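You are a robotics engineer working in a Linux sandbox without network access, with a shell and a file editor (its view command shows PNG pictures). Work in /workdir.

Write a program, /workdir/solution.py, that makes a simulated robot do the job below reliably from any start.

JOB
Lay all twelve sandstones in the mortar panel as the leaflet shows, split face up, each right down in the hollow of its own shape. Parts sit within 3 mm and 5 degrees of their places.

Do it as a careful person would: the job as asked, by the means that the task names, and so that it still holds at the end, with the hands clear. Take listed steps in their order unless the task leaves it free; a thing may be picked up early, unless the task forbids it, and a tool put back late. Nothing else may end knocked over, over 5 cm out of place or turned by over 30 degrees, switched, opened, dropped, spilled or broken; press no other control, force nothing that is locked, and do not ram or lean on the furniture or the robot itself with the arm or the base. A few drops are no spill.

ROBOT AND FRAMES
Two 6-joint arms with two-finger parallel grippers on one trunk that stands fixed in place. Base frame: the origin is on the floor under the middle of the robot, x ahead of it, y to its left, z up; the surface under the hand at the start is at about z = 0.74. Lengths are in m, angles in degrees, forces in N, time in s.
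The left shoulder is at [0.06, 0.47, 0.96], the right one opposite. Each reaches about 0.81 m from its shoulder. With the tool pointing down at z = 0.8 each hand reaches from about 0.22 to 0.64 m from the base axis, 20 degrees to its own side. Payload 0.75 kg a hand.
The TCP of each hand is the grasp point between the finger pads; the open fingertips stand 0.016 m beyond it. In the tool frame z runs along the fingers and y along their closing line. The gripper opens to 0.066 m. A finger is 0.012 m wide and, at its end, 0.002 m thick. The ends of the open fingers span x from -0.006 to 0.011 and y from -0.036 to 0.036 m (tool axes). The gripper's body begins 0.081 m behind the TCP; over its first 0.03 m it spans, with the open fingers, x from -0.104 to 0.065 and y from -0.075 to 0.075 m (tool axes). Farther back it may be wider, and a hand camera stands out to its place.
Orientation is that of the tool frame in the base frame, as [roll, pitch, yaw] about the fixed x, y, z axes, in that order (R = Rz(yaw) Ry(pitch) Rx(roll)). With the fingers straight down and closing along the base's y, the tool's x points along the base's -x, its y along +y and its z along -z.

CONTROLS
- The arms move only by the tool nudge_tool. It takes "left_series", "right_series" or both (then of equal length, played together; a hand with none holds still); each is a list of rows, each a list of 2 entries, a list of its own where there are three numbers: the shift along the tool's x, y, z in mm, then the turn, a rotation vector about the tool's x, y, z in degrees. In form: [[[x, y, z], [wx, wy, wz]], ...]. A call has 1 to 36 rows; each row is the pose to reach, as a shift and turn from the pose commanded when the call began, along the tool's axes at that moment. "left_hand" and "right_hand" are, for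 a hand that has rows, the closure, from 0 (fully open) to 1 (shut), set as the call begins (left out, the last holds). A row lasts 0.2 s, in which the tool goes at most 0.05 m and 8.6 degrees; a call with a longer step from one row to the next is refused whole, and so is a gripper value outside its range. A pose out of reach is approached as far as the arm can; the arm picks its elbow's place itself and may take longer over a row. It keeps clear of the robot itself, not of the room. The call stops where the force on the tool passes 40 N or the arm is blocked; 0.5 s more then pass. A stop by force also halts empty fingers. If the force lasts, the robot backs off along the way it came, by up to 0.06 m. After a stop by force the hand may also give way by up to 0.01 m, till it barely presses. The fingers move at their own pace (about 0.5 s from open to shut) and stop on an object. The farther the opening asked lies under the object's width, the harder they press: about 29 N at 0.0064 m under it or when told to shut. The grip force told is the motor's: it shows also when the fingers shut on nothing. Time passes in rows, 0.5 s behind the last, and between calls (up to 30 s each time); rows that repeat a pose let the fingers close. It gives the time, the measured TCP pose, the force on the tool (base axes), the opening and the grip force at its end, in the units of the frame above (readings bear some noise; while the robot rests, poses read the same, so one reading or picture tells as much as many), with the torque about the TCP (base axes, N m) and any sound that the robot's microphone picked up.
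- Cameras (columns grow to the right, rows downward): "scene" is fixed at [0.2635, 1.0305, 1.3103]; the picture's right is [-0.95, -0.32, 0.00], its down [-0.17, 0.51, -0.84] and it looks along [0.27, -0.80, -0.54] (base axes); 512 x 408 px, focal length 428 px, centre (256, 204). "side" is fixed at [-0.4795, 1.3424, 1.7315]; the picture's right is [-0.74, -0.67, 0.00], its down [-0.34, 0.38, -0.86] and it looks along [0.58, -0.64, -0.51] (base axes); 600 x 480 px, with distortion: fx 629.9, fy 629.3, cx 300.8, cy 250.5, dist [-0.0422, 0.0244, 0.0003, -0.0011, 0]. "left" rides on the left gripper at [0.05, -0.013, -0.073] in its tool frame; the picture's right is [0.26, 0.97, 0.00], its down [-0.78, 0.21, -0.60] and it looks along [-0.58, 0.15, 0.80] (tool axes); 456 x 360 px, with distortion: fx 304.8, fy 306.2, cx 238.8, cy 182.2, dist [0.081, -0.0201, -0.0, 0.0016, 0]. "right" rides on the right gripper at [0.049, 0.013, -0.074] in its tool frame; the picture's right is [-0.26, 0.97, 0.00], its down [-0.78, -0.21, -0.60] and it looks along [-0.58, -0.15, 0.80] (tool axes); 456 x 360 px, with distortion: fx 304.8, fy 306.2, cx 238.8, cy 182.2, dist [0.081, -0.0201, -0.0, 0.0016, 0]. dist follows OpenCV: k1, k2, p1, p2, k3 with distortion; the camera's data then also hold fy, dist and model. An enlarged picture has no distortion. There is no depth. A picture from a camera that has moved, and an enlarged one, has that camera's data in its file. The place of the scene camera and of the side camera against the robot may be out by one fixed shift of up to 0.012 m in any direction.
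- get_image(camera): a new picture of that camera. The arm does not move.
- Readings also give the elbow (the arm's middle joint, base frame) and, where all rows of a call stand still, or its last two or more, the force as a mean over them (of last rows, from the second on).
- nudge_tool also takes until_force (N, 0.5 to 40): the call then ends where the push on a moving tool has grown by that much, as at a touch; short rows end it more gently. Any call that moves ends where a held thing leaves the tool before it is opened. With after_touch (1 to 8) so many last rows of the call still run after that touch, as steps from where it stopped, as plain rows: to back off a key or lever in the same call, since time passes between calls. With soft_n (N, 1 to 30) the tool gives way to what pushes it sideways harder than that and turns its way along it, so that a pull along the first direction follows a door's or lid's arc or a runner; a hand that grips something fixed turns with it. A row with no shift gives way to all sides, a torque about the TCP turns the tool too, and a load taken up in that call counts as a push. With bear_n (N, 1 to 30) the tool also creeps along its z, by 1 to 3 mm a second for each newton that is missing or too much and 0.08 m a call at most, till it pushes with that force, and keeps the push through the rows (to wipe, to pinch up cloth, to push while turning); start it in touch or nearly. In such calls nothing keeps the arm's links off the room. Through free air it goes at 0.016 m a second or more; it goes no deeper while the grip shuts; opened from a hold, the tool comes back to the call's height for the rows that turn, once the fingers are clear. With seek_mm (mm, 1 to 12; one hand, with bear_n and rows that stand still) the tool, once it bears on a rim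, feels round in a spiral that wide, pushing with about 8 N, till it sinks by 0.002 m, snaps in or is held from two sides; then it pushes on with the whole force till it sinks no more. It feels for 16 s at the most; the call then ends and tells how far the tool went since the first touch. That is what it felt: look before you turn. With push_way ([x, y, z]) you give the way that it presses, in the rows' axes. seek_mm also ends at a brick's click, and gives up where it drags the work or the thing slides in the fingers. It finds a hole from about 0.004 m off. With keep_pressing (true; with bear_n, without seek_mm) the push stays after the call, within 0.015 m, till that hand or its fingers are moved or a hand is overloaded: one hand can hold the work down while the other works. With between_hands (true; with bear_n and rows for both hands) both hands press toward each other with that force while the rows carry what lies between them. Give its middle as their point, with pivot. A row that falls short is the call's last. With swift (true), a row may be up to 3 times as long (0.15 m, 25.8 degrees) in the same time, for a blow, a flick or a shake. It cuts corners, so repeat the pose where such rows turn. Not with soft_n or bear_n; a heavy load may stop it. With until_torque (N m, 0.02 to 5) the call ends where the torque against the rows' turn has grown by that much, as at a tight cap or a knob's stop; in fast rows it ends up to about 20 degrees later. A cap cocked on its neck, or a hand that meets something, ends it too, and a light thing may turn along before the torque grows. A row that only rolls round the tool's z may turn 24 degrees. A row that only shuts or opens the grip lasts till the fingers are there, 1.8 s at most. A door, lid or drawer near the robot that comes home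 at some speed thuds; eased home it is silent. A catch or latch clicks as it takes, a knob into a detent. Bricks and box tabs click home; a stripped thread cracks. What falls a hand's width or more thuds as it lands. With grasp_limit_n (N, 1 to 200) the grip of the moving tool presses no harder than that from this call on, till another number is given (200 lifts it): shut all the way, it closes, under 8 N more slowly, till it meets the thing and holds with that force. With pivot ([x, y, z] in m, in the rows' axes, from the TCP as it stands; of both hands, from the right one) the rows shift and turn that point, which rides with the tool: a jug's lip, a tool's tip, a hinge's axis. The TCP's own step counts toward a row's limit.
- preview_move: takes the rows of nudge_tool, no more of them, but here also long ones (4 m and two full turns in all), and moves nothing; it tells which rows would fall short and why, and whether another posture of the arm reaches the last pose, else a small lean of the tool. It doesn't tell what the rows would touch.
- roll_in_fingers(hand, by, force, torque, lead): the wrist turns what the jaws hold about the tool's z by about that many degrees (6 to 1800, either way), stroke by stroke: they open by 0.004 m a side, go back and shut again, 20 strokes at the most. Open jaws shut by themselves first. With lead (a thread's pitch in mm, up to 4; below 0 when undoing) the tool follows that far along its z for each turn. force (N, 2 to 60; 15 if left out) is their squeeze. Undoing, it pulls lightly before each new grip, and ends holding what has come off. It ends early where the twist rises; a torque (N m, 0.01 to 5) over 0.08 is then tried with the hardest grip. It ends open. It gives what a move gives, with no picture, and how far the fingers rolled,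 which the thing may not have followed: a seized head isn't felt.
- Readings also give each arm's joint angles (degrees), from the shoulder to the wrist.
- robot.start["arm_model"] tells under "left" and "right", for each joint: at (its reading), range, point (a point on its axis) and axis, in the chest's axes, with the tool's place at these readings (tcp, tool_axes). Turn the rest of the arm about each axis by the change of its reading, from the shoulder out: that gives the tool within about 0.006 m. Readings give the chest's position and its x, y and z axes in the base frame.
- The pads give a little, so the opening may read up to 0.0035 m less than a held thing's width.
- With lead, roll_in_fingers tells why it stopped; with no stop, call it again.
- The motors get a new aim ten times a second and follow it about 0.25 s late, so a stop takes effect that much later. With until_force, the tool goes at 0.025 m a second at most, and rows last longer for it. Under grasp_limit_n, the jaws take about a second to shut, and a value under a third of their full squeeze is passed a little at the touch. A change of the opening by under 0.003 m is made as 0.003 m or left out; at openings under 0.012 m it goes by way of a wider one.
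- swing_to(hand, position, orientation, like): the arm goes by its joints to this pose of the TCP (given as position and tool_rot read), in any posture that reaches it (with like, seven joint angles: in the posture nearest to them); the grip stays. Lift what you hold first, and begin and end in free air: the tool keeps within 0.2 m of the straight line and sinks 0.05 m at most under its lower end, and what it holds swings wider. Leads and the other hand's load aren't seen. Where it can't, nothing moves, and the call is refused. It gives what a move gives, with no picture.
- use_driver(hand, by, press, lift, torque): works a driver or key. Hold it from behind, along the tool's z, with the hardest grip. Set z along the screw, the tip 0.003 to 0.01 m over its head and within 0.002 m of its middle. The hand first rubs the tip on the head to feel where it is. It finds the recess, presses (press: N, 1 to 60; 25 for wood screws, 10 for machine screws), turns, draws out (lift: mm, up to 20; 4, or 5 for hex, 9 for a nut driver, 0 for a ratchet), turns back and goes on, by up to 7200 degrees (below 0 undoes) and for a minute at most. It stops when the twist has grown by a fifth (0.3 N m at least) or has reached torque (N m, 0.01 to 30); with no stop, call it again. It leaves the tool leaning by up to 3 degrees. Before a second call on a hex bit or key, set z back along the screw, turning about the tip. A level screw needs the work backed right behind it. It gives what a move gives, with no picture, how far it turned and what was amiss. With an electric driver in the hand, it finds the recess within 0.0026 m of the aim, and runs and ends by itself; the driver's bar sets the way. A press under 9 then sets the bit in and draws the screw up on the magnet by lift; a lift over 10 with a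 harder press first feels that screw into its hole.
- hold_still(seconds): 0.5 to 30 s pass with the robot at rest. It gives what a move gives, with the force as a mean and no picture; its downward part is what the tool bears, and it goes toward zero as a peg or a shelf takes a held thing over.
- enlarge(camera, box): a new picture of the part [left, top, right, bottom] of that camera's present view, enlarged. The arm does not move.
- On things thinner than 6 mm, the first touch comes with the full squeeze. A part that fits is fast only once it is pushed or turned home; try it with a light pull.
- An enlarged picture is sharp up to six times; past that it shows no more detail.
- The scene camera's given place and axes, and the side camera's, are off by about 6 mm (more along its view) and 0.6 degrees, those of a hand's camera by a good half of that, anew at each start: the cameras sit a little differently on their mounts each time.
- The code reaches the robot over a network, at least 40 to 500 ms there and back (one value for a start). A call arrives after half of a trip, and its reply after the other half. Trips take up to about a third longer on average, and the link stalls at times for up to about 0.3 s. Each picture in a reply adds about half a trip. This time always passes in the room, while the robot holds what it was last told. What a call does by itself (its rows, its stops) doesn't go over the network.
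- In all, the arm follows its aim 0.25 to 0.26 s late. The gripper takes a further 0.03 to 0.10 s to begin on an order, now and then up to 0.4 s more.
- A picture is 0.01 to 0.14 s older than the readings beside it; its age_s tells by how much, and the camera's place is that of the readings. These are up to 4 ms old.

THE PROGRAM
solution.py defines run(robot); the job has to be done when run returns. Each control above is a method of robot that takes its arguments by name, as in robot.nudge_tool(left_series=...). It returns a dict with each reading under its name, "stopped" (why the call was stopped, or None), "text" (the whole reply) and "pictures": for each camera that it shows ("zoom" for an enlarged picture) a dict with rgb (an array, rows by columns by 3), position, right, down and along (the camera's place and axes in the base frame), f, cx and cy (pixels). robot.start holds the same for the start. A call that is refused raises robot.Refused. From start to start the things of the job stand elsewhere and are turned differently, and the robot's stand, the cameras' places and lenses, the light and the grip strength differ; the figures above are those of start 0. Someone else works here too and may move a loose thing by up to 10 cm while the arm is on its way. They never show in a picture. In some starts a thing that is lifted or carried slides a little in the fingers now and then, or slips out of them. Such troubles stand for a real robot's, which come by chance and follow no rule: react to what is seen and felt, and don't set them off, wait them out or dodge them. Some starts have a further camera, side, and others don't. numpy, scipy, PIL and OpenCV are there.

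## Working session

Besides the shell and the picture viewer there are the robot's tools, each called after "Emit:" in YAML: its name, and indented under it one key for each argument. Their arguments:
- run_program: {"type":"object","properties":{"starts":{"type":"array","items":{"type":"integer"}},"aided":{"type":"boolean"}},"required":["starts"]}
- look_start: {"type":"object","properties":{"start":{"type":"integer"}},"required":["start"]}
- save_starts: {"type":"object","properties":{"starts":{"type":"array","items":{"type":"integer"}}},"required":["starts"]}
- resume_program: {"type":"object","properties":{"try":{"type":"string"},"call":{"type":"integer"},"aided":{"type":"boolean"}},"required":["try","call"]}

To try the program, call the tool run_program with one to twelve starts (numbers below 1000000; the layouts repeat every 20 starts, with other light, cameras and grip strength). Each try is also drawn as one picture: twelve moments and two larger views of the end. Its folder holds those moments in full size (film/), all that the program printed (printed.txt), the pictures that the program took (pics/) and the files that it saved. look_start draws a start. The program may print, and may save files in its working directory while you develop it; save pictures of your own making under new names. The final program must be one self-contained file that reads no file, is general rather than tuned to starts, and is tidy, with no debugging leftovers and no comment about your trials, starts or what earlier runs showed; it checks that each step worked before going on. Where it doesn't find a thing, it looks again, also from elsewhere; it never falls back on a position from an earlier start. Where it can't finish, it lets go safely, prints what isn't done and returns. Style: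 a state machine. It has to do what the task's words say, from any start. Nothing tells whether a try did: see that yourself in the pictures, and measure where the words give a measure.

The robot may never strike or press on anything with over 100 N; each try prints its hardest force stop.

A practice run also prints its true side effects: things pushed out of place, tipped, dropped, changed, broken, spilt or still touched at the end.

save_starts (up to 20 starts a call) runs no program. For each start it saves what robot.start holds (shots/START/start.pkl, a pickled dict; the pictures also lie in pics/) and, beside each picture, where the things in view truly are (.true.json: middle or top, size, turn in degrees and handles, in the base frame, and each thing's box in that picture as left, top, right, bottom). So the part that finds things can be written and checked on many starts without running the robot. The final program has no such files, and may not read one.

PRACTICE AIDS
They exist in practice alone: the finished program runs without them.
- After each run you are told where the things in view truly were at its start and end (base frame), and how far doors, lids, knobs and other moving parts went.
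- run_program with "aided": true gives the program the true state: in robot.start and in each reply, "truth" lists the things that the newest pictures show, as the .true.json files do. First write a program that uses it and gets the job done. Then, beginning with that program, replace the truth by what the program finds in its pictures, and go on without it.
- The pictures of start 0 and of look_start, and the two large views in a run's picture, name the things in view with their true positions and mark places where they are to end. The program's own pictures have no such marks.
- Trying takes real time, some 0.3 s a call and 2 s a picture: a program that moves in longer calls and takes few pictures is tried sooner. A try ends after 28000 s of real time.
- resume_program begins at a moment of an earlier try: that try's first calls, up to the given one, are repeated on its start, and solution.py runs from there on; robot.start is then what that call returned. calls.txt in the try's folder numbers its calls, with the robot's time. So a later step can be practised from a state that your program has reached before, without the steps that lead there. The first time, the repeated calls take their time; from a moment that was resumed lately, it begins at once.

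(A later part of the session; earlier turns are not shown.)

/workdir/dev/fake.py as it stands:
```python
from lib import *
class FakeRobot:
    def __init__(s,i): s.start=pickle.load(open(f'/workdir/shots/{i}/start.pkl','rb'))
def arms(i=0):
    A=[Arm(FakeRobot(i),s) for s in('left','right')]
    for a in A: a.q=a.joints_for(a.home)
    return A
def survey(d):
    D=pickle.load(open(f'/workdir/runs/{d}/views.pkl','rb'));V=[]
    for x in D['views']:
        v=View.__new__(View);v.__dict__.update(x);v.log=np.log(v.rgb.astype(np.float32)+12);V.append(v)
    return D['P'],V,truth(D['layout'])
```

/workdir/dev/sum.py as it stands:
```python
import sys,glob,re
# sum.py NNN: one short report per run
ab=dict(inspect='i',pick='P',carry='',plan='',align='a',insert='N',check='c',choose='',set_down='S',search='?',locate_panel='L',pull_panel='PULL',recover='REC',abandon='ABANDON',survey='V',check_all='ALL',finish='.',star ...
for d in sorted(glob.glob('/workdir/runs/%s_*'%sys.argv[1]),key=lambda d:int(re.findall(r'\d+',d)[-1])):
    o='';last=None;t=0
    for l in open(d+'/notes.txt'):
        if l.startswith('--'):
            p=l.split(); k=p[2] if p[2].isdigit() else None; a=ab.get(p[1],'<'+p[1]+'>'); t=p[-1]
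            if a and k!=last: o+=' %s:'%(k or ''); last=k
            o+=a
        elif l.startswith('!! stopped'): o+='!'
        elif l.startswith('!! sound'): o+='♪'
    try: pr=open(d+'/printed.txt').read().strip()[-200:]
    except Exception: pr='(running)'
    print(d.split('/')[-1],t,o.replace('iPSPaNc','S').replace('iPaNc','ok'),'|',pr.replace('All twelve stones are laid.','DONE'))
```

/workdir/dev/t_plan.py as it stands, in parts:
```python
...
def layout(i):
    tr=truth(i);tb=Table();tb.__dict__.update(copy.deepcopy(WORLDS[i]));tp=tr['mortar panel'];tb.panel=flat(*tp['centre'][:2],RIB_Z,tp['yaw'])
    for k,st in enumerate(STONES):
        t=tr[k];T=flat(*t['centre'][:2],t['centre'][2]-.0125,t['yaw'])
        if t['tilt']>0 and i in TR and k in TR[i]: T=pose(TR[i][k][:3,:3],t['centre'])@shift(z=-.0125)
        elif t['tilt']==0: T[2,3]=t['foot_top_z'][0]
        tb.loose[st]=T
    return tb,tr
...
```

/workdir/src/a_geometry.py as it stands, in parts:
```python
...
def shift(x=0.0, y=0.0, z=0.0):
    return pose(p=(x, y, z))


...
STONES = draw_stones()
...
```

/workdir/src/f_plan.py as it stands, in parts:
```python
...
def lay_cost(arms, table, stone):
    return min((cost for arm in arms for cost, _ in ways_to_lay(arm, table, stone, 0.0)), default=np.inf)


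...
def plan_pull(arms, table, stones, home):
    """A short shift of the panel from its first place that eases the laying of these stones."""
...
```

Emit:
run_program:
  starts: [47,68,35,46,52,29,30,31,39,44]

```text
start 47: the program ran to its end; ended at 1735 s after 643 calls; force stops 0; side effects: none; picture: runs/022_start47/film.png
truly, at the start (base frame, m): mortar panel middle [0.504, 0.139, 0.753], turned -87.0 degrees; orange sandstone middle [0.419, -0.31, 0.764], turned 149.0 degrees; cream sandstone middle [0.481, 0.521, 0.764], turned 164.0 degrees; brown sandstone middle [0.654, -0.296, 0.765], turned -110.0 degrees; yellow sandstone middle [0.68, 0.537, 0.762], turned -16.0 degrees; beige sandstone middle [0.517, -0.327, 0.764], turned 99.0 degrees; red sandstone middle [0.53, -0.142, 0.765], turned -93.0 degrees; yellow sandstone middle [0.377, 0.489, 0.762], turned -161.0 degrees; cream sandstone middle [0.643, 0.372, 0.764], turned 166.0 degrees; brown sandstone middle [0.676, -0.144, 0.765], turned -129.0 degrees; yellow sandstone middle [0.38, 0.396, 0.762], turned -105.0 degrees; beige sandstone middle [0.542, 0.394, 0.764], turned 87.0 degrees; orange sandstone middle [0.408, -0.2, 0.765], turned 166.0 degrees; second stone board middle [0.53, -0.205, 0.746], turned -90.0 degrees; teal t-shirt middle [0.445, -0.498, 0.762], its own corners (two of the hem, then the upper outer ends) [[0.469, -0.548, 0.743], [0.44, -0.494, 0.742], [0.507, -0.465, 0.741], [0.33, -0.542, 0.741]], the middle of its top edge [0.41, -0.452, 0.742], 22% lying open
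truly, at the end (base frame, m): mortar panel middle [0.469, 0.153, 0.753], turned -87.0 degrees; orange sandstone middle [0.409, 0.258, 0.765], turned -86.0 degrees; cream sandstone middle [0.413, 0.178, 0.765], turned -86.0 degrees; brown sandstone middle [0.417, 0.104, 0.766], turned -86.0 degrees; yellow sandstone middle [0.423, 0.026, 0.765], turned -87.0 degrees; beige sandstone middle [0.467, 0.278, 0.765], turned -86.0 degrees; red sandstone middle [0.472, 0.193, 0.766], turned -87.0 degrees; yellow sandstone middle [0.476, 0.106, 0.765], turned -86.0 degrees; cream sandstone middle [0.482, 0.037, 0.765], turned -87.0 degrees; brown sandstone middle [0.521, 0.273, 0.766], turned -87.0 degrees; yellow sandstone middle [0.526, 0.197, 0.765], turned -87.0 degrees; beige sandstone middle [0.53, 0.112, 0.765], turned -86.0 degrees; orange sandstone middle [0.535, 0.029, 0.766], turned -87.0 degrees; teal t-shirt middle [0.445, -0.498, 0.762], its own corners (two of the hem, then the upper outer ends) [[0.469, -0.548, 0.743], [0.44, -0.494, 0.742], [0.507, -0.465, 0.741], [0.33, -0.542, 0.741]], the middle of its top edge [0.41, -0.452, 0.742], 22% lying open; first stone board middle [0.53, 0.465, 0.746], turned -90.0 degrees; second stone board middle [0.53, -0.205, 0.746], turned -90.0 degrees
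All twelve stones are laid.

start 68: the program ran to its end; ended at 1709 s after 624 calls; force stops 0; side effects: none; picture: runs/022_start68/film.png
truly, at the start (base frame, m): mortar panel middle [0.501, 0.055, 0.753], turned -178.0 degrees; orange sandstone middle [0.442, -0.32, 0.764], turned -75.0 degrees; cream sandstone middle [0.48, 0.563, 0.764], turned -71.0 degrees; brown sandstone middle [0.683, -0.245, 0.763], turned 71.0 degrees; yellow sandstone middle [0.622, 0.528, 0.764], turned -95.0 degrees; beige sandstone middle [0.528, -0.245, 0.764], turned -177.0 degrees; red sandstone middle [0.524, -0.192, 0.765], turned 179.0 degrees; yellow sandstone middle [0.34, 0.454, 0.752], turned 99.0 degrees; cream sandstone middle [0.636, 0.351, 0.764], turned 21.0 degrees; brown sandstone middle [0.657, -0.15, 0.765], turned 6.0 degrees; yellow sandstone middle [0.426, 0.386, 0.764], turned -20.0 degrees; beige sandstone middle [0.53, 0.403, 0.764], turned 92.0 degrees; orange sandstone middle [0.39, -0.176, 0.765], turned 90.0 degrees; second stone board middle [0.53, -0.205, 0.746], turned -90.0 degrees; teal t-shirt middle [0.445, -0.498, 0.762], its own corners (two of the hem, then the upper outer ends) [[0.468, -0.549, 0.743], [0.439, -0.494, 0.742], [0.507, -0.466, 0.741], [0.33, -0.542, 0.741]], the middle of its top edge [0.41, -0.453, 0.742], 22% lying open
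truly, at the end (base frame, m): mortar panel middle [0.467, 0.088, 0.753], turned -177.0 degrees; orange sandstone middle [0.572, 0.148, 0.765], turned -177.0 degrees; cream sandstone middle [0.495, 0.144, 0.765], turned -177.0 degrees; brown sandstone middle [0.421, 0.14, 0.766], turned -177.0 degrees; yellow sandstone middle [0.343, 0.136, 0.765], turned -177.0 degrees; beige sandstone middle [0.593, 0.09, 0.765], turned -177.0 degrees; red sandstone middle [0.508, 0.085, 0.766], turned -177.0 degrees; yellow sandstone middle [0.422, 0.082, 0.765], turned -176.0 degrees; cream sandstone middle [0.352, 0.078, 0.765], turned -177.0 degrees; brown sandstone middle [0.588, 0.035, 0.766], turned -177.0 degrees; yellow sandstone middle [0.513, 0.033, 0.765], turned -177.0 degrees; beige sandstone middle [0.426, 0.027, 0.765], turned -177.0 degrees; orange sandstone middle [0.345, 0.021, 0.766], turned -177.0 degrees; teal t-shirt middle [0.445, -0.498, 0.762], its own corners (two of the hem, then the upper outer ends) [[0.468, -0.549, 0.743], [0.439, -0.494, 0.742], [0.507, -0.466, 0.741], [0.33, -0.542, 0.741]], the middle of its top edge [0.41, -0.453, 0.742], 22% lying open; first stone board middle [0.53, 0.465, 0.746], turned -90.0 degrees; second stone board middle [0.53, -0.205, 0.746], turned -90.0 degrees
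All twelve stones are laid.

start 35: the program ran to its end; ended at 1598 s after 597 calls; force stops 0; side effects: none; picture: runs/022_start35/film.png
truly, at the start (base frame, m): mortar panel middle [0.501, 0.139, 0.753], turned -93.0 degrees; orange sandstone middle [0.382, -0.235, 0.763], turned 18.0 degrees; cream sandstone middle [0.496, 0.578, 0.764], turned -58.0 degrees; brown sandstone middle [0.613, -0.229, 0.765], turned 11.0 degrees; yellow sandstone middle [0.623, 0.537, 0.764], turned 71.0 degrees; beige sandstone middle [0.568, -0.316, 0.764], turned -4.0 degrees; red sandstone middle [0.534, -0.13, 0.765], turned -95.0 degrees; yellow sandstone middle [0.408, 0.481, 0.764], turned -140.0 degrees; cream sandstone middle [0.628, 0.438, 0.764], turned -164.0 degrees; brown sandstone middle [0.626, -0.133, 0.765], turned -88.0 degrees; yellow sandstone middle [0.344, 0.383, 0.758], turned -72.0 degrees; beige sandstone middle [0.515, 0.41, 0.764], turned 92.0 degrees; orange sandstone middle [0.442, -0.127, 0.765], turned -97.0 degrees; second stone board middle [0.532, -0.192, 0.746], turned -92.0 degrees; teal t-shirt middle [0.445, -0.498, 0.762], its own corners (two of the hem, then the upper outer ends) [[0.468, -0.549, 0.743], [0.439, -0.494, 0.742], [0.507, -0.466, 0.741], [0.33, -0.542, 0.741]], the middle of its top edge [0.41, -0.453, 0.742], 22% lying open
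truly, at the end (base frame, m): mortar panel middle [0.462, 0.156, 0.753], turned -91.0 degrees; orange sandstone middle [0.408, 0.265, 0.765], turned -91.0 degrees; cream sandstone middle [0.407, 0.187, 0.765], turned -91.0 degrees; brown sandstone middle [0.407, 0.113, 0.766], turned -90.0 degrees; yellow sandstone middle [0.406, 0.034, 0.765], turned -90.0 degrees; beige sandstone middle [0.467, 0.282, 0.765], turned -91.0 degrees; red sandstone middle [0.466, 0.196, 0.766], turned -91.0 degrees; yellow sandstone middle [0.467, 0.109, 0.765], turned -90.0 degrees; cream sandstone middle [0.465, 0.039, 0.765], turned -91.0 degrees; brown sandstone middle [0.521, 0.273, 0.766], turned -91.0 degrees; yellow sandstone middle [0.522, 0.197, 0.765], turned -91.0 degrees; beige sandstone middle [0.52, 0.109, 0.765], turned -91.0 degrees; orange sandstone middle [0.521, 0.028, 0.766], turned -91.0 degrees; teal t-shirt middle [0.445, -0.498, 0.762], its own corners (two of the hem, then the upper outer ends) [[0.468, -0.549, 0.743], [0.439, -0.494, 0.742], [0.507, -0.466, 0.741], [0.33, -0.542, 0.741]], the middle of its top edge [0.41, -0.453, 0.742], 22% lying open; first stone board middle [0.515, 0.472, 0.746], turned -90.0 degrees; second stone board middle [0.532, -0.192, 0.746], turned -92.0 degrees
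All twelve stones are laid.

start 46: the program ran to its end; ended at 1520 s after 583 calls; force stops 0; side effects: none; picture: runs/022_start46/film.png
truly, at the start (base frame, m): mortar panel middle [0.5, 0.13, 0.753], turned -90.0 degrees; orange sandstone middle [0.412, -0.256, 0.764], turned -150.0 degrees; cream sandstone middle [0.519, 0.521, 0.764], turned 91.0 degrees; brown sandstone middle [0.642, -0.254, 0.765], turned 118.0 degrees; yellow sandstone middle [0.622, 0.528, 0.764], turned -95.0 degrees; beige sandstone middle [0.533, -0.341, 0.763], turned -50.0 degrees; red sandstone middle [0.551, -0.113, 0.765], turned 6.0 degrees; yellow sandstone middle [0.393, 0.569, 0.764], turned 144.0 degrees; cream sandstone middle [0.645, 0.347, 0.764], turned 79.0 degrees; brown sandstone middle [0.681, -0.155, 0.763], turned -177.0 degrees; yellow sandstone middle [0.448, 0.462, 0.764], turned -90.0 degrees; beige sandstone middle [0.53, 0.403, 0.764], turned 92.0 degrees; orange sandstone middle [0.438, -0.143, 0.765], turned -95.0 degrees; second stone board middle [0.53, -0.205, 0.746], turned -90.0 degrees
truly, at the end (base frame, m): mortar panel middle [0.468, 0.151, 0.753], turned -91.0 degrees; orange sandstone middle [0.416, 0.26, 0.765], turned -91.0 degrees; cream sandstone middle [0.415, 0.181, 0.765], turned -91.0 degrees; brown sandstone middle [0.414, 0.108, 0.766], turned -91.0 degrees; yellow sandstone middle [0.411, 0.03, 0.765], turned -91.0 degrees; beige sandstone middle [0.475, 0.276, 0.765], turned -90.0 degrees; red sandstone middle [0.474, 0.191, 0.766], turned -91.0 degrees; yellow sandstone middle [0.471, 0.106, 0.765], turned -91.0 degrees; cream sandstone middle [0.47, 0.035, 0.765], turned -91.0 degrees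; brown sandstone middle [0.528, 0.268, 0.766], turned -91.0 degrees; yellow sandstone middle [0.526, 0.191, 0.765], turned -91.0 degrees; beige sandstone middle [0.526, 0.105, 0.765], turned -91.0 degrees; orange sandstone middle [0.526, 0.022, 0.766], turned -91.0 degrees; teal t-shirt middle [0.445, -0.498, 0.762], its own corners (two of the hem, then the upper outer ends) [[0.468, -0.549, 0.743], [0.439, -0.494, 0.742], [0.507, -0.466, 0.741], [0.33, -0.542, 0.741]], the middle of its top edge [0.41, -0.453, 0.742], 22% lying open; first stone board middle [0.53, 0.465, 0.746], turned -90.0 degrees; second stone board middle [0.53, -0.205, 0.746], turned -90.0 degrees
All twelve stones are laid.

start 52: the program ran to its end; ended at 1970 s after 730 calls; force stops 0; side effects: none; picture: runs/022_start52/film.png
truly, at the start (base frame, m): mortar panel middle [0.455, 0.135, 0.753], turned -159.0 degrees; orange sandstone middle [0.409, -0.295, 0.764], turned 30.0 degrees; cream sandstone middle [0.53, 0.508, 0.764], turned 87.0 degrees; brown sandstone middle [0.624, -0.31, 0.765], turned -172.0 degrees; yellow sandstone middle [0.665, 0.524, 0.764], turned 115.0 degrees; beige sandstone middle [0.523, -0.248, 0.764], turned 84.0 degrees; red sandstone middle [0.536, -0.146, 0.765], turned -91.0 degrees; yellow sandstone middle [0.374, 0.543, 0.761], turned -123.0 degrees; cream sandstone middle [0.633, 0.402, 0.764], turned -57.0 degrees; brown sandstone middle [0.644, -0.112, 0.765], turned -8.0 degrees; yellow sandstone middle [0.377, 0.382, 0.761], turned -177.0 degrees; beige sandstone middle [0.499, 0.371, 0.764], turned 176.0 degrees; orange sandstone middle [0.407, -0.141, 0.765], turned 56.0 degrees; second stone board middle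 [0.538, -0.209, 0.746], turned -88.0 degrees; teal t-shirt middle [0.445, -0.498, 0.762], its own corners (two of the hem, then the upper outer ends) [[0.468, -0.549, 0.743], [0.439, -0.494, 0.742], [0.507, -0.466, 0.741], [0.33, -0.542, 0.741]], the middle of its top edge [0.41, -0.453, 0.742], 22% lying open
truly, at the end (base frame, m): mortar panel middle [0.455, 0.135, 0.753], turned -159.0 degrees; orange sandstone middle [0.538, 0.224, 0.765], turned -159.0 degrees; cream sandstone middle [0.462, 0.196, 0.765], turned -159.0 degrees; brown sandstone middle [0.395, 0.169, 0.766], turned -159.0 degrees; yellow sandstone middle [0.321, 0.142, 0.765], turned -159.0 degrees; beige sandstone middle [0.574, 0.175, 0.765], turned -158.0 degrees; red sandstone middle [0.495, 0.144, 0.766], turned -159.0 degrees; yellow sandstone middle [0.414, 0.114, 0.765], turned -159.0 degrees; cream sandstone middle [0.349, 0.088, 0.765], turned -159.0 degrees; brown sandstone middle [0.586, 0.121, 0.766], turned -159.0 degrees; yellow sandstone middle [0.514, 0.094, 0.765], turned -160.0 degrees; beige sandstone middle [0.433, 0.063, 0.765], turned -159.0 degrees; orange sandstone middle [0.357, 0.033, 0.766], turned -159.0 degrees; teal t-shirt middle [0.445, -0.498, 0.762], its own corners (two of the hem, then the upper outer ends) [[0.468, -0.549, 0.743], [0.439, -0.494, 0.742], [0.507, -0.466, 0.741], [0.33, -0.542, 0.741]], the middle of its top edge [0.41, -0.453, 0.742], 22% lying open; first stone board middle [0.53, 0.446, 0.746], turned -90.0 degrees; second stone board middle [0.538, -0.209, 0.746], turned -88.0 degrees
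All twelve stones are laid.

start 29: the program ran to its end; ended at 1641 s after 582 calls; force stops 0; side effects: none; picture: runs/022_start29/film.png
truly, at the start (base frame, m): mortar panel middle [0.5, 0.18, 0.753], turned -90.0 degrees; orange sandstone middle [0.47, -0.265, 0.764], turned 165.0 degrees; cream sandstone middle [0.461, 0.593, 0.764], turned -178.0 degrees; brown sandstone middle [0.656, -0.181, 0.765], turned 72.0 degrees; yellow sandstone middle [0.558, 0.595, 0.764], turned 156.0 degrees; beige sandstone middle [0.56, -0.268, 0.764], turned -86.0 degrees; red sandstone middle [0.517, -0.096, 0.765], turned -87.0 degrees; yellow sandstone middle [0.357, 0.599, 0.752], turned -79.0 degrees; cream sandstone middle [0.622, 0.453, 0.764], turned 85.0 degrees; brown sandstone middle [0.627, -0.078, 0.765], turned 40.0 degrees; yellow sandstone middle [0.424, 0.425, 0.764], turned -7.0 degrees; beige sandstone middle [0.528, 0.477, 0.764], turned 85.0 degrees; orange sandstone middle [0.426, -0.105, 0.765], turned -89.0 degrees; second stone board middle [0.523, -0.158, 0.746], turned -84.0 degrees; teal t-shirt middle [0.445, -0.448, 0.762], its own corners (two of the hem, then the upper outer ends) [[0.468, -0.499, 0.743], [0.439, -0.444, 0.742], [0.507, -0.416, 0.741], [0.33, -0.492, 0.741]], the middle of its top edge [0.41, -0.403, 0.742], 22% lying open
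truly, at the end (base frame, m): mortar panel middle [0.5, 0.18, 0.753], turned -90.0 degrees; orange sandstone middle [0.446, 0.287, 0.765], turned -90.0 degrees; cream sandstone middle [0.445, 0.208, 0.765], turned -91.0 degrees; brown sandstone middle [0.444, 0.134, 0.766], turned -90.0 degrees; yellow sandstone middle [0.445, 0.056, 0.765], turned -90.0 degrees; beige sandstone middle [0.505, 0.304, 0.765], turned -90.0 degrees; red sandstone middle [0.504, 0.22, 0.766], turned -90.0 degrees; yellow sandstone middle [0.504, 0.132, 0.765], turned -90.0 degrees; cream sandstone middle [0.504, 0.062, 0.765], turned -90.0 degrees; brown sandstone middle [0.558, 0.298, 0.766], turned -90.0 degrees; yellow sandstone middle [0.558, 0.22, 0.765], turned -90.0 degrees; beige sandstone middle [0.558, 0.134, 0.765], turned -90.0 degrees; orange sandstone middle [0.56, 0.052, 0.766], turned -90.0 degrees; teal t-shirt middle [0.445, -0.448, 0.762], its own corners (two of the hem, then the upper outer ends) [[0.468, -0.499, 0.743], [0.439, -0.444, 0.742], [0.507, -0.416, 0.741], [0.33, -0.492, 0.741]], the middle of its top edge [0.41, -0.403, 0.742], 22% lying open; first stone board middle [0.53, 0.515, 0.746], turned -90.0 degrees; second stone board middle [0.523, -0.158, 0.746], turned -84.0 degrees
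All twelve stones are laid.

start 30: the program ran to its end; ended at 1722 s after 674 calls; force stops 0; side effects: none; picture: runs/022_start30/film.png
truly, at the start (base frame, m): mortar panel middle [0.491, 0.19, 0.753], turned -5.0 degrees; orange sandstone middle [0.414, -0.274, 0.764], turned 65.0 degrees; cream sandstone middle [0.489, 0.559, 0.764], turned 115.0 degrees; brown sandstone middle [0.622, -0.217, 0.765], turned -88.0 degrees; yellow sandstone middle [0.624, 0.498, 0.764], turned -170.0 degrees; beige sandstone middle [0.55, -0.255, 0.764], turned -86.0 degrees; red sandstone middle [0.508, -0.084, 0.765], turned -90.0 degrees; yellow sandstone middle [0.356, 0.526, 0.76], turned 32.0 degrees; cream sandstone middle [0.65, 0.364, 0.76], turned -166.0 degrees; brown sandstone middle [0.611, -0.089, 0.765], turned -29.0 degrees; yellow sandstone middle [0.395, 0.434, 0.764], turned -112.0 degrees; beige sandstone middle [0.51, 0.404, 0.764], turned -97.0 degrees; orange sandstone middle [0.427, -0.135, 0.765], turned 87.0 degrees; second stone board middle [0.53, -0.155, 0.746], turned -90.0 degrees; teal t-shirt middle [0.445, -0.448, 0.762], its own corners (two of the hem, then the upper outer ends) [[0.469, -0.498, 0.743], [0.439, -0.444, 0.742], [0.507, -0.415, 0.741], [0.33, -0.492, 0.741]], the middle of its top edge [0.41, -0.402, 0.742], 22% lying open
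truly, at the end (base frame, m): mortar panel middle [0.491, 0.19, 0.753], turned -5.0 degrees; orange sandstone middle [0.378, 0.145, 0.765], turned -5.0 degrees; cream sandstone middle [0.457, 0.139, 0.765], turned -6.0 degrees; brown sandstone middle [0.53, 0.132, 0.766], turned -6.0 degrees; yellow sandstone middle [0.607, 0.125, 0.765], turned -5.0 degrees; beige sandstone middle [0.366, 0.205, 0.765], turned -5.0 degrees; red sandstone middle [0.451, 0.198, 0.766], turned -5.0 degrees; yellow sandstone middle [0.537, 0.191, 0.765], turned -5.0 degrees; cream sandstone middle [0.607, 0.183, 0.765], turned -5.0 degrees; brown sandstone middle [0.378, 0.258, 0.766], turned -5.0 degrees; yellow sandstone middle [0.455, 0.251, 0.765], turned -5.0 degrees; beige sandstone middle [0.541, 0.245, 0.765], turned -5.0 degrees; orange sandstone middle [0.621, 0.237, 0.766], turned -6.0 degrees; teal t-shirt middle [0.445, -0.448, 0.762], its own corners (two of the hem, then the upper outer ends) [[0.469, -0.498, 0.743], [0.439, -0.444, 0.742], [0.507, -0.415, 0.741], [0.33, -0.492, 0.741]], the middle of its top edge [0.41, -0.402, 0.742], 22% lying open; first stone board middle [0.517, 0.497, 0.746], turned -86.0 degrees
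All twelve stones are laid.

start 31: the program ran to its end; ended at 1708 s after 636 calls; force stops 0; side effects: none; picture: runs/022_start31/film.png
truly, at the start (base frame, m): mortar panel middle [0.475, 0.21, 0.753], turned -5.0 degrees; orange sandstone middle [0.413, -0.19, 0.764], turned -177.0 degrees; cream sandstone middle [0.536, 0.57, 0.764], turned 86.0 degrees; brown sandstone middle [0.651, -0.264, 0.765], turned 128.0 degrees; yellow sandstone middle [0.654, 0.587, 0.764], turned -109.0 degrees; beige sandstone middle [0.51, -0.266, 0.764], turned -165.0 degrees; red sandstone middle [0.517, -0.091, 0.765], turned -90.0 degrees; yellow sandstone middle [0.408, 0.56, 0.764], turned -168.0 degrees; cream sandstone middle [0.622, 0.471, 0.764], turned 159.0 degrees; brown sandstone middle [0.628, -0.075, 0.765], turned 28.0 degrees; yellow sandstone middle [0.374, 0.472, 0.761], turned -16.0 degrees; beige sandstone middle [0.486, 0.418, 0.764], turned -144.0 degrees; orange sandstone middle [0.425, -0.096, 0.765], turned -92.0 degrees; second stone board middle [0.52, -0.153, 0.746], turned -87.0 degrees; teal t-shirt middle [0.445, -0.448, 0.762], its own corners (two of the hem, then the upper outer ends) [[0.468, -0.499, 0.743], [0.439, -0.444, 0.742], [0.507, -0.416, 0.741], [0.33, -0.492, 0.741]], the middle of its top edge [0.41, -0.403, 0.742], 22% lying open
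truly, at the end (base frame, m): mortar panel middle [0.475, 0.21, 0.753], turned -5.0 degrees; orange sandstone middle [0.362, 0.166, 0.765], turned -5.0 degrees; cream sandstone middle [0.439, 0.158, 0.765], turned -6.0 degrees; brown sandstone middle [0.513, 0.153, 0.766], turned -5.0 degrees; yellow sandstone middle [0.591, 0.146, 0.765], turned -5.0 degrees; beige sandstone middle [0.352, 0.227, 0.765], turned -5.0 degrees; red sandstone middle [0.436, 0.22, 0.766], turned -5.0 degrees; yellow sandstone middle [0.52, 0.21, 0.765], turned -4.0 degrees; cream sandstone middle [0.592, 0.203, 0.765], turned -5.0 degrees; brown sandstone middle [0.364, 0.281, 0.766], turned -5.0 degrees; yellow sandstone middle [0.44, 0.274, 0.765], turned -5.0 degrees; beige sandstone middle [0.525, 0.264, 0.765], turned -5.0 degrees; orange sandstone middle [0.607, 0.257, 0.766], turned -5.0 degrees; teal t-shirt middle [0.445, -0.448, 0.762], its own corners (two of the hem, then the upper outer ends) [[0.468, -0.499, 0.743], [0.439, -0.444, 0.742], [0.507, -0.416, 0.741], [0.33, -0.492, 0.741]], the middle of its top edge [0.41, -0.403, 0.742], 22% lying open; first stone board middle [0.535, 0.507, 0.746], turned -91.0 degrees; second stone board middle [0.52, -0.153, 0.746], turned -87.0 degrees
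All twelve stones are laid.

start 39: the program ran to its end; ended at 1620 s after 626 calls; force stops 0; side effects: none; picture: runs/022_start39/film.png
truly, at the start (base frame, m): mortar panel middle [0.493, 0.133, 0.753], turned 10.0 degrees; orange sandstone middle [0.412, -0.296, 0.764], turned 25.0 degrees; cream sandstone middle [0.539, 0.538, 0.764], turned 86.0 degrees; brown sandstone middle [0.657, -0.315, 0.765], turned 69.0 degrees; yellow sandstone middle [0.631, 0.537, 0.764], turned -96.0 degrees; beige sandstone middle [0.56, -0.298, 0.764], turned -146.0 degrees; red sandstone middle [0.531, -0.155, 0.765], turned -108.0 degrees; yellow sandstone middle [0.453, 0.504, 0.764], turned -162.0 degrees; cream sandstone middle [0.653, 0.401, 0.764], turned 48.0 degrees; brown sandstone middle [0.618, -0.112, 0.765], turned -80.0 degrees; yellow sandstone middle [0.346, 0.382, 0.752], turned -3.0 degrees; beige sandstone middle [0.479, 0.401, 0.764], turned 163.0 degrees; orange sandstone middle [0.416, -0.142, 0.765], turned 103.0 degrees; second stone board middle [0.53, -0.205, 0.746], turned -90.0 degrees
truly, at the end (base frame, m): mortar panel middle [0.493, 0.133, 0.753], turned 10.0 degrees; orange sandstone middle [0.396, 0.061, 0.765], turned 10.0 degrees; cream sandstone middle [0.473, 0.075, 0.765], turned 10.0 degrees; brown sandstone middle [0.547, 0.088, 0.766], turned 10.0 degrees; yellow sandstone middle [0.624, 0.102, 0.765], turned 10.0 degrees; beige sandstone middle [0.369, 0.116, 0.765], turned 10.0 degrees; red sandstone middle [0.452, 0.13, 0.766], turned 11.0 degrees; yellow sandstone middle [0.537, 0.145, 0.765], turned 11.0 degrees; cream sandstone middle [0.608, 0.159, 0.765], turned 10.0 degrees; brown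 sandstone middle [0.367, 0.171, 0.766], turned 10.0 degrees; yellow sandstone middle [0.443, 0.182, 0.765], turned 10.0 degrees; beige sandstone middle [0.528, 0.2, 0.765], turned 10.0 degrees; orange sandstone middle [0.606, 0.214, 0.766], turned 10.0 degrees; teal t-shirt middle [0.445, -0.498, 0.762], its own corners (two of the hem, then the upper outer ends) [[0.468, -0.549, 0.743], [0.439, -0.494, 0.742], [0.507, -0.466, 0.741], [0.33, -0.542, 0.741]], the middle of its top edge [0.41, -0.453, 0.742], 22% lying open; first stone board middle [0.538, 0.476, 0.746], turned -91.0 degrees; second stone board middle [0.53, -0.205, 0.746], turned -90.0 degrees
All twelve stones are laid.

start 44: the program ran to its end; ended at 1754 s after 609 calls; force stops 0; side effects: none; picture: runs/022_start44/film.png
truly, at the start (base frame, m): mortar panel middle [0.5, 0.115, 0.753], turned 173.0 degrees; orange sandstone middle [0.439, -0.249, 0.764], turned 19.0 degrees; cream sandstone middle [0.502, 0.595, 0.764], turned -153.0 degrees; brown sandstone middle [0.642, -0.253, 0.765], turned 74.0 degrees; yellow sandstone middle [0.664, 0.567, 0.762], turned 69.0 degrees; beige sandstone middle [0.53, -0.217, 0.764], turned 94.0 degrees; red sandstone middle [0.526, -0.107, 0.765], turned 72.0 degrees; yellow sandstone middle [0.357, 0.577, 0.761], turned -64.0 degrees; cream sandstone middle [0.587, 0.485, 0.764], turned 177.0 degrees; brown sandstone middle [0.669, -0.126, 0.765], turned 2.0 degrees; yellow sandstone middle [0.419, 0.467, 0.764], turned -13.0 degrees; beige sandstone middle [0.564, 0.415, 0.764], turned 171.0 degrees; orange sandstone middle [0.417, -0.082, 0.765], turned -119.0 degrees; second stone board middle [0.53, -0.155, 0.746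], turned -90.0 degrees; teal t-shirt middle [0.445, -0.448, 0.762], its own corners (two of the hem, then the upper outer ends) [[0.469, -0.498, 0.743], [0.439, -0.444, 0.742], [0.507, -0.415, 0.741], [0.33, -0.492, 0.741]], the middle of its top edge [0.41, -0.402, 0.742], 22% lying open
truly, at the end (base frame, m): mortar panel middle [0.5, 0.115, 0.753], turned 173.0 degrees; orange sandstone middle [0.614, 0.156, 0.765], turned 173.0 degrees; cream sandstone middle [0.536, 0.165, 0.765], turned 173.0 degrees; brown sandstone middle [0.461, 0.173, 0.766], turned 173.0 degrees; yellow sandstone middle [0.386, 0.182, 0.765], turned 173.0 degrees; beige sandstone middle [0.624, 0.095, 0.765], turned 173.0 degrees; red sandstone middle [0.54, 0.105, 0.766], turned 173.0 degrees; yellow sandstone middle [0.454, 0.115, 0.765], turned 173.0 degrees; cream sandstone middle [0.384, 0.124, 0.765], turned 173.0 degrees; brown sandstone middle [0.611, 0.042, 0.766], turned 173.0 degrees; yellow sandstone middle [0.535, 0.05, 0.765], turned 173.0 degrees; beige sandstone middle [0.448, 0.062, 0.765], turned 173.0 degrees; orange sandstone middle [0.368, 0.07, 0.766], turned 173.0 degrees; teal t-shirt middle [0.445, -0.448, 0.762], its own corners (two of the hem, then the upper outer ends) [[0.469, -0.498, 0.743], [0.439, -0.444, 0.742], [0.507, -0.415, 0.741], [0.33, -0.492, 0.741]], the middle of its top edge [0.41, -0.402, 0.742], 22% lying open; first stone board middle [0.51, 0.507, 0.746], turned -93.0 degrees
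All twelve stones are laid.
```

```bash
cd /workdir; python dev/sum.py 022; for r in 68 35 47 46; do echo == $r; grep "panel at" runs/022_start$r/notes.txt; grep -v "^     v" runs/022_start$r/notes.txt | awk '/^-- pull_panel/{f=1} /^-- inspect/{f=0} f' | cut -c1-150; done; sed -n 1,40p dev/judge.py
```

```text
022_start29 t=1636 FCV 0:iPSok 1:ok 2:ok 3:iP!REC?ok 4:iPSok 5:iPSok 6:ok 7:ok 8:iPSok 9:ok 10:iPSok 11:okALL :. | DONE
022_start30 t=1715 FCV 0:i<push>iPSok 1:ok 2:ok 3:iPSok 4:iPSok 5:iPSok 6:ok 7:?PSok 8:iPSok 9:ok 10:iPSok 11:iPSokALL 1:icALL :. | DONE
022_start31 t=1703 FCV 0:iPSok 1:ok 2:ok 3:ok 4:iPSok 5:iPSiPi?ok 6:iPaaNc 7:ok 8:iPSok 9:ok 10:iPSok 11:iPSokALL 7:icALL :. | DONE
022_start35 t=1592 FCV 0:PULLLiPSok 1:ok 2:ok 3:ok 4:iPSok 5:iPSok 6:ok 7:ok 8:iPSok 9:ok 10:iPSiP!REC?ok 11:okALL :. | DONE
022_start39 t=1614 FCV 0:iPSok 1:ok 2:ok 3:iPSok 4:iP!REC?iPSok 5:iPSok 6:?PaaNc 7:ok 8:ok 9:?Vok 10:iPSok 11:iPSokALL :. | DONE
022_start44 t=1748 FCV 0:iPSiPaNaNc 1:ok 2:ok 3:iPSok 4:iPSok 5:iPSok 6:ok 7:ok 8:iPSok 9:ok 10:iPSok 11:iPSokALL :. | DONE
022_start46 t=1514 FCV 0:PULLLiPSok 1:ok 2:ok 3:ok 4:iPSok 5:iPSok 6:ok 7:ok 8:iPSok 9:iPi?ok 10:iPSok 11:okALL :. | DONE
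022_start47 t=1728 FCV 0:PULLLiPSiPi?ok 1:ok 2:ok 3:iPSok 4:iPSok 5:iPSok 6:ok 7:iPSok 8:iPSok 9:??Vok 10:ok 11:okALL :. | DONE
022_start52 t=1964 FCV 0:iPSiPi?iPSiPaNaNc 1:ok 2:iP!REC?ok 3:iP!REC?ok 4:iPSok 5:iPSok 6:ok 7:ok 8:iPS!REC?iP!REC?iPSiPok 9:ok 10:iPSok 11:iPiPSokALL :. | DONE
022_start68 t=1704 FCV 0:PULLLPULLPULLiPSok 1:iPaNaNc 2:ok 3:ok 4:iPSok 5:iPSiPok 6:ok 7:ok 8:iPSok 9:ok 10:?<push>iPSok 11:okALL :. | DONE
== 68
   panel at [501.8  55.3 766. ] -178.05457632025363
-- pull_panel 0 right t=175
   pull [-0.  0.  0.] [0.4 0.1 0.8]
   panel 0.96 0.95 155 [ 0.1 -0.1 -0.1  0.1  1.2  0.5]
   pulled 12 2.5 [-2.   1.6  1.1] [11.9, -13.0, -2.7]
   pulled 18 5.9 [-4.2  4.2  2.4] [11.2, -10.7, -2.7]
   pulled 24 13.2 [-9.2  9.6  6.3] [15.2, -12.8, 0.5]
   pulled 30 13.7 [-9.5  9.9  4.3] [16.6, -12.1, 4.2]
   pulled 36 14.9 [-10.5  10.7   4.2] [17.7, -14.2, 9.2]
   pulled 42 22.8 [-16.4  15.9   6.6] [15.6, -11.4, 1.9]
   pulled 48 25.0 [-18.   17.4   5.3] [16.4, -13.0, 7.9]
   pulled 54 30.2 [-22.   20.7   3.7] [18.7, -15.0, 8.4]
   pulled 60 33.3 [-24.6  22.6   2.3] [20.0, -16.1, 13.2]
   pulled 66 34.4 [-25.4  23.3   1.4] [21.8, -17.4, 16.3]
   pulled 72 50.6 [-37.4  34.1   2.6] [16.0, -12.1, 2.9]
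-- locate_panel 0 left t=253
   panel search (0.929346781546514, np.float64(0.923480704183863), 468, array([ 0.1,  0. ,  1. , -1.2, -5. ,  0.3]))
-- choose 0 left t=265
-- pull_panel 0 left t=265
   pull None None
-- choose 0 left t=265
-- pull_panel 0 left t=265
   pull None None
-- choose 0 left t=265
== 35
   panel at [497.6 141.4 766. ] -93.1193038978686
-- pull_panel 0 right t=162
   pull [-0.  0.  0.] [0.4 0.2 0.8]
   panel 0.87 0.87 157 [-0.1 -0.   0.  -0.1  0.5  0.2]
   pulled 12 3.2 [-2.1  3.5  1.1] [10.6, -3.6, -0.8]
   pulled 18 4.0 [-2.1  5.9  2.2] [11.5, -4.6, -1.2]
   pulled 24 4.5 [-2.1  7.2  2.3] [16.9, -7.6, 2.4]
   pulled 30 5.3 [-3.   7.4  2.5] [19.4, -7.6, 7.2]
   pulled 36 9.6 [-7.3  8.2  2.3] [20.3, -8.6, 7.6]
   pulled 42 16.0 [-13.4   9.9   1.4] [20.1, -9.4, 7.0]
   pulled 48 22.4 [-19.5  11.9   1.3] [16.0, -4.2, 8.6]
   pulled 54 25.5 [-22.6  12.4   0.5] [19.4, -10.1, 7.8]
   pulled 60 29.4 [-26.2  13.8   0.4] [20.8, -9.6, 11.0]
   pulled 66 35.5 [-32.1  15.6   0.1] [18.8, -8.8, 7.8]
   pulled 72 38.0 [-34.5  16.2  -0.5] [22.6, -9.7, 12.3]
   pulled 78 47.3 [-43.5  18.8  -0.1] [19.9, -9.1, 10.1]
-- locate_panel 0 left t=243
   panel search (0.9177401469508861, np.float64(0.9162902108094648), 459, array([ 0.1, -0.1,  2.5, -2.8, -0.1,  0.5]))
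-- choose 0 left t=254
== 47
   panel at [503.5 136.9 766. ] -87.7449564659882
-- pull_panel 0 right t=154
   pull [-0.  0.  0.] [0.4 0.2 0.8]
   panel 0.91 0.90 156 [ 0.1 -0.1 -0.   0.2  0.8  0.3]
   pulled 12 4.4 [-2.6  5.7  0.8] [10.3, -4.1, -1.1]
   pulled 18 5.0 [-2.9  6.5  2.2] [15.7, -7.0, -1.9]
   pulled 24 8.0 [-5.7  7.7  3. ] [12.2, -4.3, 0.1]
   pulled 30 8.0 [-5.7  7.8  3. ] [17.5, -7.7, 9.3]
   pulled 36 8.8 [-6.5  8.   3. ] [20.1, -9.5, 7.4]
   pulled 42 13.0 [-10.3   9.5   3.2] [20.5, -9.1, 8.7]
   pulled 48 17.5 [-14.6  11.1   3.3] [21.5, -9.1, 10.0]
   pulled 54 21.5 [-18.3  12.6   3.4] [19.7, -7.6, 9.7]
   pulled 60 27.3 [-23.8  14.3   2.5] [20.9, -8.8, 9.8]
   pulled 66 33.1 [-29.3  16.4   2. ] [20.2, -7.9, 10.0]
   pulled 72 38.5 [-34.4  18.    1.6] [19.9, -8.3, 9.8]
   pulled 78 42.9 [-38.5  19.6   2. ] [20.3, -7.2, 12.5]
-- locate_panel 0 left t=235
   panel search (0.8671131541191148, np.float64(0.8355449299535744), 462, array([ 0.1, -0.1,  0.9, -1.9,  0.1, -0.1]))
-- choose 0 left t=245
== 46
   panel at [495.1 131.4 766. ] -90.06978867871268
-- pull_panel 0 right t=168
   pull [-0.  0.  0.] [0.4 0.2 0.8]
   panel 0.91 0.91 144 [ 0.1  0.2  0.1  0.5  0.5 -0.1]
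   pulled 12 2.8 [-2.2  1.8  0.6] [11.8, -9.4, -3.1]
   pulled 18 8.3 [-5.2  6.7  3.4] [13.8, -11.3, 0.6]
   pulled 24 8.4 [-5.4  6.6  3.5] [13.2, -9.7, 3.6]
   pulled 30 8.4 [-5.4  6.6  3.5] [17.1, -12.2, 8.0]
   pulled 36 9.5 [-6.3  7.2  3.6] [17.4, -12.1, 11.4]
   pulled 42 15.7 [-11.6  10.6   3.8] [18.8, -13.2, 8.7]
   pulled 48 22.3 [-17.2  14.2   3.9] [16.8, -13.3, 7.8]
   pulled 54 27.2 [-21.2  17.2   3.9] [18.1, -13.2, 9.7]
   pulled 60 34.0 [-26.6  21.1   3.6] [17.0, -14.9, 9.1]
   pulled 66 38.7 [-30.3  24.1   3.7] [17.2, -15.7, 9.3]
   pulled 72 43.6 [-34.2  27.1   3.7] [17.3, -15.6, 10.0]
-- locate_panel 0 left t=244
   panel search (0.9294783245156291, np.float64(0.925581119836259), 499, array([ 0.1,  0.1, -0.8,  3.8, -3.3, -0. ]))
-- choose 0 left t=255
import sys; sys.path.insert(0,'/workdir/dev')
from lib import *
# judge.py: lines "px py pyaw | x y z yaw; ..." -> error against the nearest seat
def judge(line):
    p,rest=line.split('|'); p=nums(p); P=flat(p[0],p[1],RIB_Z,p[2]); out=[]
    for it in rest.split(';'):
        n=nums(it); q=apply(inv(P),n[:3])
        mids=[s.seat[:2,3]+(s.outline.min(0)+s.outline.max(0))/2 for s in STONES]; k=int(np.argmin([norm(q[:2]-m) for m in mids]))
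        out.append((k,*((q[:2]-mids[k])*1000),(q[2]+HOLLOW_DEPTH-(STONES[k].height-SPLIT_RISE)/2)*1000,wrap(n[3]-p[2])))
    print(np.array(sorted(out)).T.round(1))
for l in sys.stdin:
    if '|' in l: judge(l)
```

```bash
cd /workdir/dev; export OMP_NUM_THREADS=1; cat > t_pull2.py <<'E'
from t_plan import *
for i in map(int,sys.argv[1:]):
    tb,tr=layout(i); home=tb.panel
    hard=[st for st in STONES if lay_cost(A,tb,st)>0.3]; print(i,[STONES.index(s) for s in hard],np.round([lay_cost(A,tb,s) for s in hard],1))
    for d in (.018,.024,.030,.036,.044):
        PULL_LIMIT=d; import lib; lib.PULL_LIMIT=d; tb.panel=home
        mv=plan_pull(A,tb,hard,home)
        if mv is not None: tb.panel=shift(*mv)@home; print('  ',d,np.round(mv[:2]*1000),np.round([lay_cost(A,tb,s) for s in hard],1),flush=True)
E
python t_pull2.py 8 15 > /tmp/a.txt & python t_pull2.py 6 7 > /tmp/b.txt; wait; cat /tmp/a.txt /tmp/b.txt; cd ..; for r in 30 31; do grep -v "^     v" runs/022_start$r/notes.txt | awk '/^-- check_all/{f=1} f' | cut -c1-150 | head -32; done
```

```text
8 [0, 1, 2, 4, 5, 8] [inf 3.3 0.4 7.  1.  1.2]
   0.018 [-14. -12.] [11.7  1.6  0.1  6.8  1.   1. ]
   0.024 [-18. -15.] [8.7 1.3 0.1 6.7 1.  1. ]
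   0.03 [-28. -10.] [7.6 1.2 0.  4.7 0.4 0.8]
   0.036 [-28.  23.] [7.4 1.1 0.  2.1 0.1 0.4]
   0.044 [-34.  28.] [5.5 1.  0.  1.6 0.1 0.2]
15 [2, 3, 7] [1.  5.3 0.9]
   0.018 [-17.  -6.] [0.5 2.8 0.4]
   0.024 [-18.  15.] [0.1 2.4 0.1]
   0.03 [-23.  19.] [0.1 1.8 0.1]
   0.036 [-34.  12.] [0.1 1.5 0.1]
   0.044 [-41.  15.] [0.  1.  0.1]
6 [2, 3, 7] [1.  8.3 1. ]
   0.018 [-14.  12.] [0.4 3.6 0.4]
   0.024 [-18.  15.] [0.3 2.8 0.4]
   0.03 [-23.  19.] [0.1 2.1 0.2]
   0.036 [-28.  23.] [0.1 1.7 0.1]
   0.044 [-34.  28.] [0.1 1.1 0.1]
7 [2, 3, 7] [1.  6.5 1. ]
   0.018 [-14.  12.] [0.4 3.2 0.4]
   0.024 [-18.  15.] [0.2 2.5 0.4]
   0.03 [-28.  10.] [0.1 2.  0.4]
   0.036 [-34.  12.] [0.1 1.6 0.1]
   0.044 [-41.  15.] [0.1 1.1 0.1]
-- check_all 11 left t=1658
   panel 0.74 0.71 203 [ 0.2  0.1 -0.2  1.4 -1.1  0.3]
   panel 0.83 0.76 183 [-0.2 -0.1 -0.2  1.1 -0.   0.2]
   panel 0.87 0.83 177 [ 0.1  0.1 -0.2  0.  -0.5  0.6]
   panel 0.82 0.80 232 [ 0.3 -0.1 -0.  -0.5 -0.7  0.3]
   seat 0 0.79 0.72 83 col 1.2 [ 1.9  0.7  0.1 -1.5 -0.4 -2.3] top -1.1
   seat 1 0.92 0.88 47 col 1.0 [ 0.2 -1.9 -0.1  0.5 -3.1  1.6] top 2.8
   seat 2 0.84 0.73 131 col 0.6 [ 1.8 -1.5  0.3 -0.2  1.3 -0.8] top 1.3
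   seat 3 0.92 0.89 66 col 1.0 [ 0.9 -3.1 -0.2  0.4  0.2 -0.8] top 0.9
   seat 4 0.74 0.73 77 col 0.9 [ 2.4  1.2 -0.  -2.  -0.4 -0.7] top 0.6
   seat 5 0.85 0.71 153 col 0.9 [ 0.2  0.2  0.  -1.4  0.4 -3.2] top -3.0
   seat 6 0.83 0.76 116 col 0.6 [-2.4 -1.7  0.3  0.   0.1 -2.5] top -0.8
   seat 7 0.87 0.84 128 col 0.0 [-2.3 -2.  -0.2  0.2 -1.8 -1.8] top 0.2
   seat 8 0.86 0.83 162 col 0.8 [-2.8  0.5 -0.3 -0.5 -1.7 -3. ] top -1.3
   seat 9 0.78 0.70 112 col 0.5 [-3.7 -0.9 -0.5  0.5 -1.8 -3.6] top -1.5
   seat 10 0.90 0.85 149 col 1.5 [-2.1 -1.1 -0.2 -0.4 -0.2 -3.2] top -1.6
   seat 11 0.92 0.90 111 col 1.1 [-1.  -2.2  0.6 -0.  -0.4 -2.2] top -0.6
-- choose  left t=1677
-- inspect 1 left t=1677
   panel 0.93 0.91 151 [ 0.1 -0.  -0.1  0.7  0.4  0.4]
   panel 0.90 0.89 145 [ 0.2  0.  -0.   0.5 -0.1  0.7]
   found 1 0.79 [450.9 254.4 752.4] yaw -4 tilt 0
-- check 1 left t=1686
   panel 0.92 0.91 100 [ 0.1 -0.   0.  -0.2 -0.5  0.3]
   panel 0.89 0.88 114 [-0.4  0.  -0.  -0.1 -0.1  0.4]
   seat 1 0.82 0.78 91 col 0.7 [ 0.7 -2.9 -0.1  1.2 -0.7 -2. ] top -0.4
-- choose 1 left t=1695
-- check_all 1 left t=1695
   panel 0.82 0.80 280 [-0.1  0.  -0.1  0.4 -0.  -0. ]
   panel 0.83 0.80 204 [ 0.1 -0.1 -0.   0.2  0.8  0.1]
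   panel 0.85 0.78 138 [ 0.1  0.1  0.  -0.7  0.1  0.5]
   panel 0.83 0.81 196 [ 0.3 -0.1  0.1 -1.2 -0.1  0.2]
-- check_all 11 left t=1645
   panel 0.76 0.69 165 [ 0.  -0.1 -0.2  0.6 -0.3  0.8]
   panel 0.89 0.86 183 [ 0.4  0.2 -0.   1.5 -0.3  1.1]
   panel 0.81 0.81 263 [ 0.1  0.1 -0.1 -0.3 -0.1  0.4]
   panel 0.93 0.92 175 [ 0.1  0.2 -0.   0.2 -0.   1. ]
   seat 0 0.89 0.86 115 col 0.7 [ 0.6  2.7  0.2 -1.5  1.5 -2.6] top -0.7
   seat 1 0.73 0.68 127 col 0.5 [ 0.6 -0.3  0.5  0.7  1.5 -2.9] top -2.5
   seat 2 0.83 0.66 117 col 0.7 [-1.6 -0.2  0.  -0.4 -1.2 -1. ] top -0.1
   seat 3 0.87 0.82 82 col 1.6 [-1.5 -1.4  0.3  1.3 -0.9 -1.1] top 0.1
   seat 4 0.88 0.82 107 col 1.0 [-3.9  2.8  0.2 -1.5 -0.5 -3.7] top -1.2
   seat 5 0.85 0.66 134 col 0.5 [-3.4 -0.7  0.1  0.1 -0.2 -2.9] top -1.3
   seat 6 0.80 0.72 77 col 0.7 [-2.7  0.6  1.3 -1.1 -0.5 -0.2] top 1.0
   seat 7 0.83 0.68 94 col 1.3 [-4.1 -1.9  0.4  1.5 -1.1  1.8] top 4.3
   seat 8 0.89 0.80 153 col 1.3 [-1.7  1.7 -0.6 -1.3 -0.4 -2.8] top -0.7
   seat 9 0.84 0.74 137 col 1.0 [-2.2  1.3 -0.3 -1.1 -1.2 -1.6] top 0.1
   seat 10 0.83 0.73 129 col 0.9 [-2.7 -0.7  0.1 -0.4 -0.2 -3.5] top -1.8
   seat 11 0.85 0.80 89 col 1.2 [-0.7 -1.5  0.3  0.6  1.1 -2.3] top -1.2
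-- choose  left t=1664
-- inspect 7 left t=1664
   panel 0.90 0.89 139 [ 0.1 -0.   0.1 -0.4 -0.5  0.4]
   panel 0.93 0.91 99 [ 0.   0.1  0.  -0.2  0.2  0.4]
   found 7 0.87 [599.4 198.9 754.3] yaw -6 tilt 1
-- check 7 left t=1675
   panel 0.93 0.91 98 [-0.   0.1 -0.  -0.1  0.3  0.6]
   panel 0.90 0.90 139 [ 0.1  0.   0.  -0.1 -0.6  0.4]
   seat 7 0.89 0.84 98 col 1.2 [-1.3 -1.2  0.3  1.2 -0.5 -0.7] top 0.5
-- choose 7 left t=1683
-- check_all 7 left t=1683
   panel 0.83 0.80 152 [ 0.1 -0.  -0.1  0.3  0.2  0.5]
   panel 0.89 0.86 180 [ 0.4  0.2 -0.   1.4  0.5  0.9]
   panel 0.81 0.80 270 [ 0.1  0.  -0.1 -0.6  0.3  0.5]
   panel 0.92 0.92 174 [ 0.1  0.2 -0.   0.   0.3  0.9]
```

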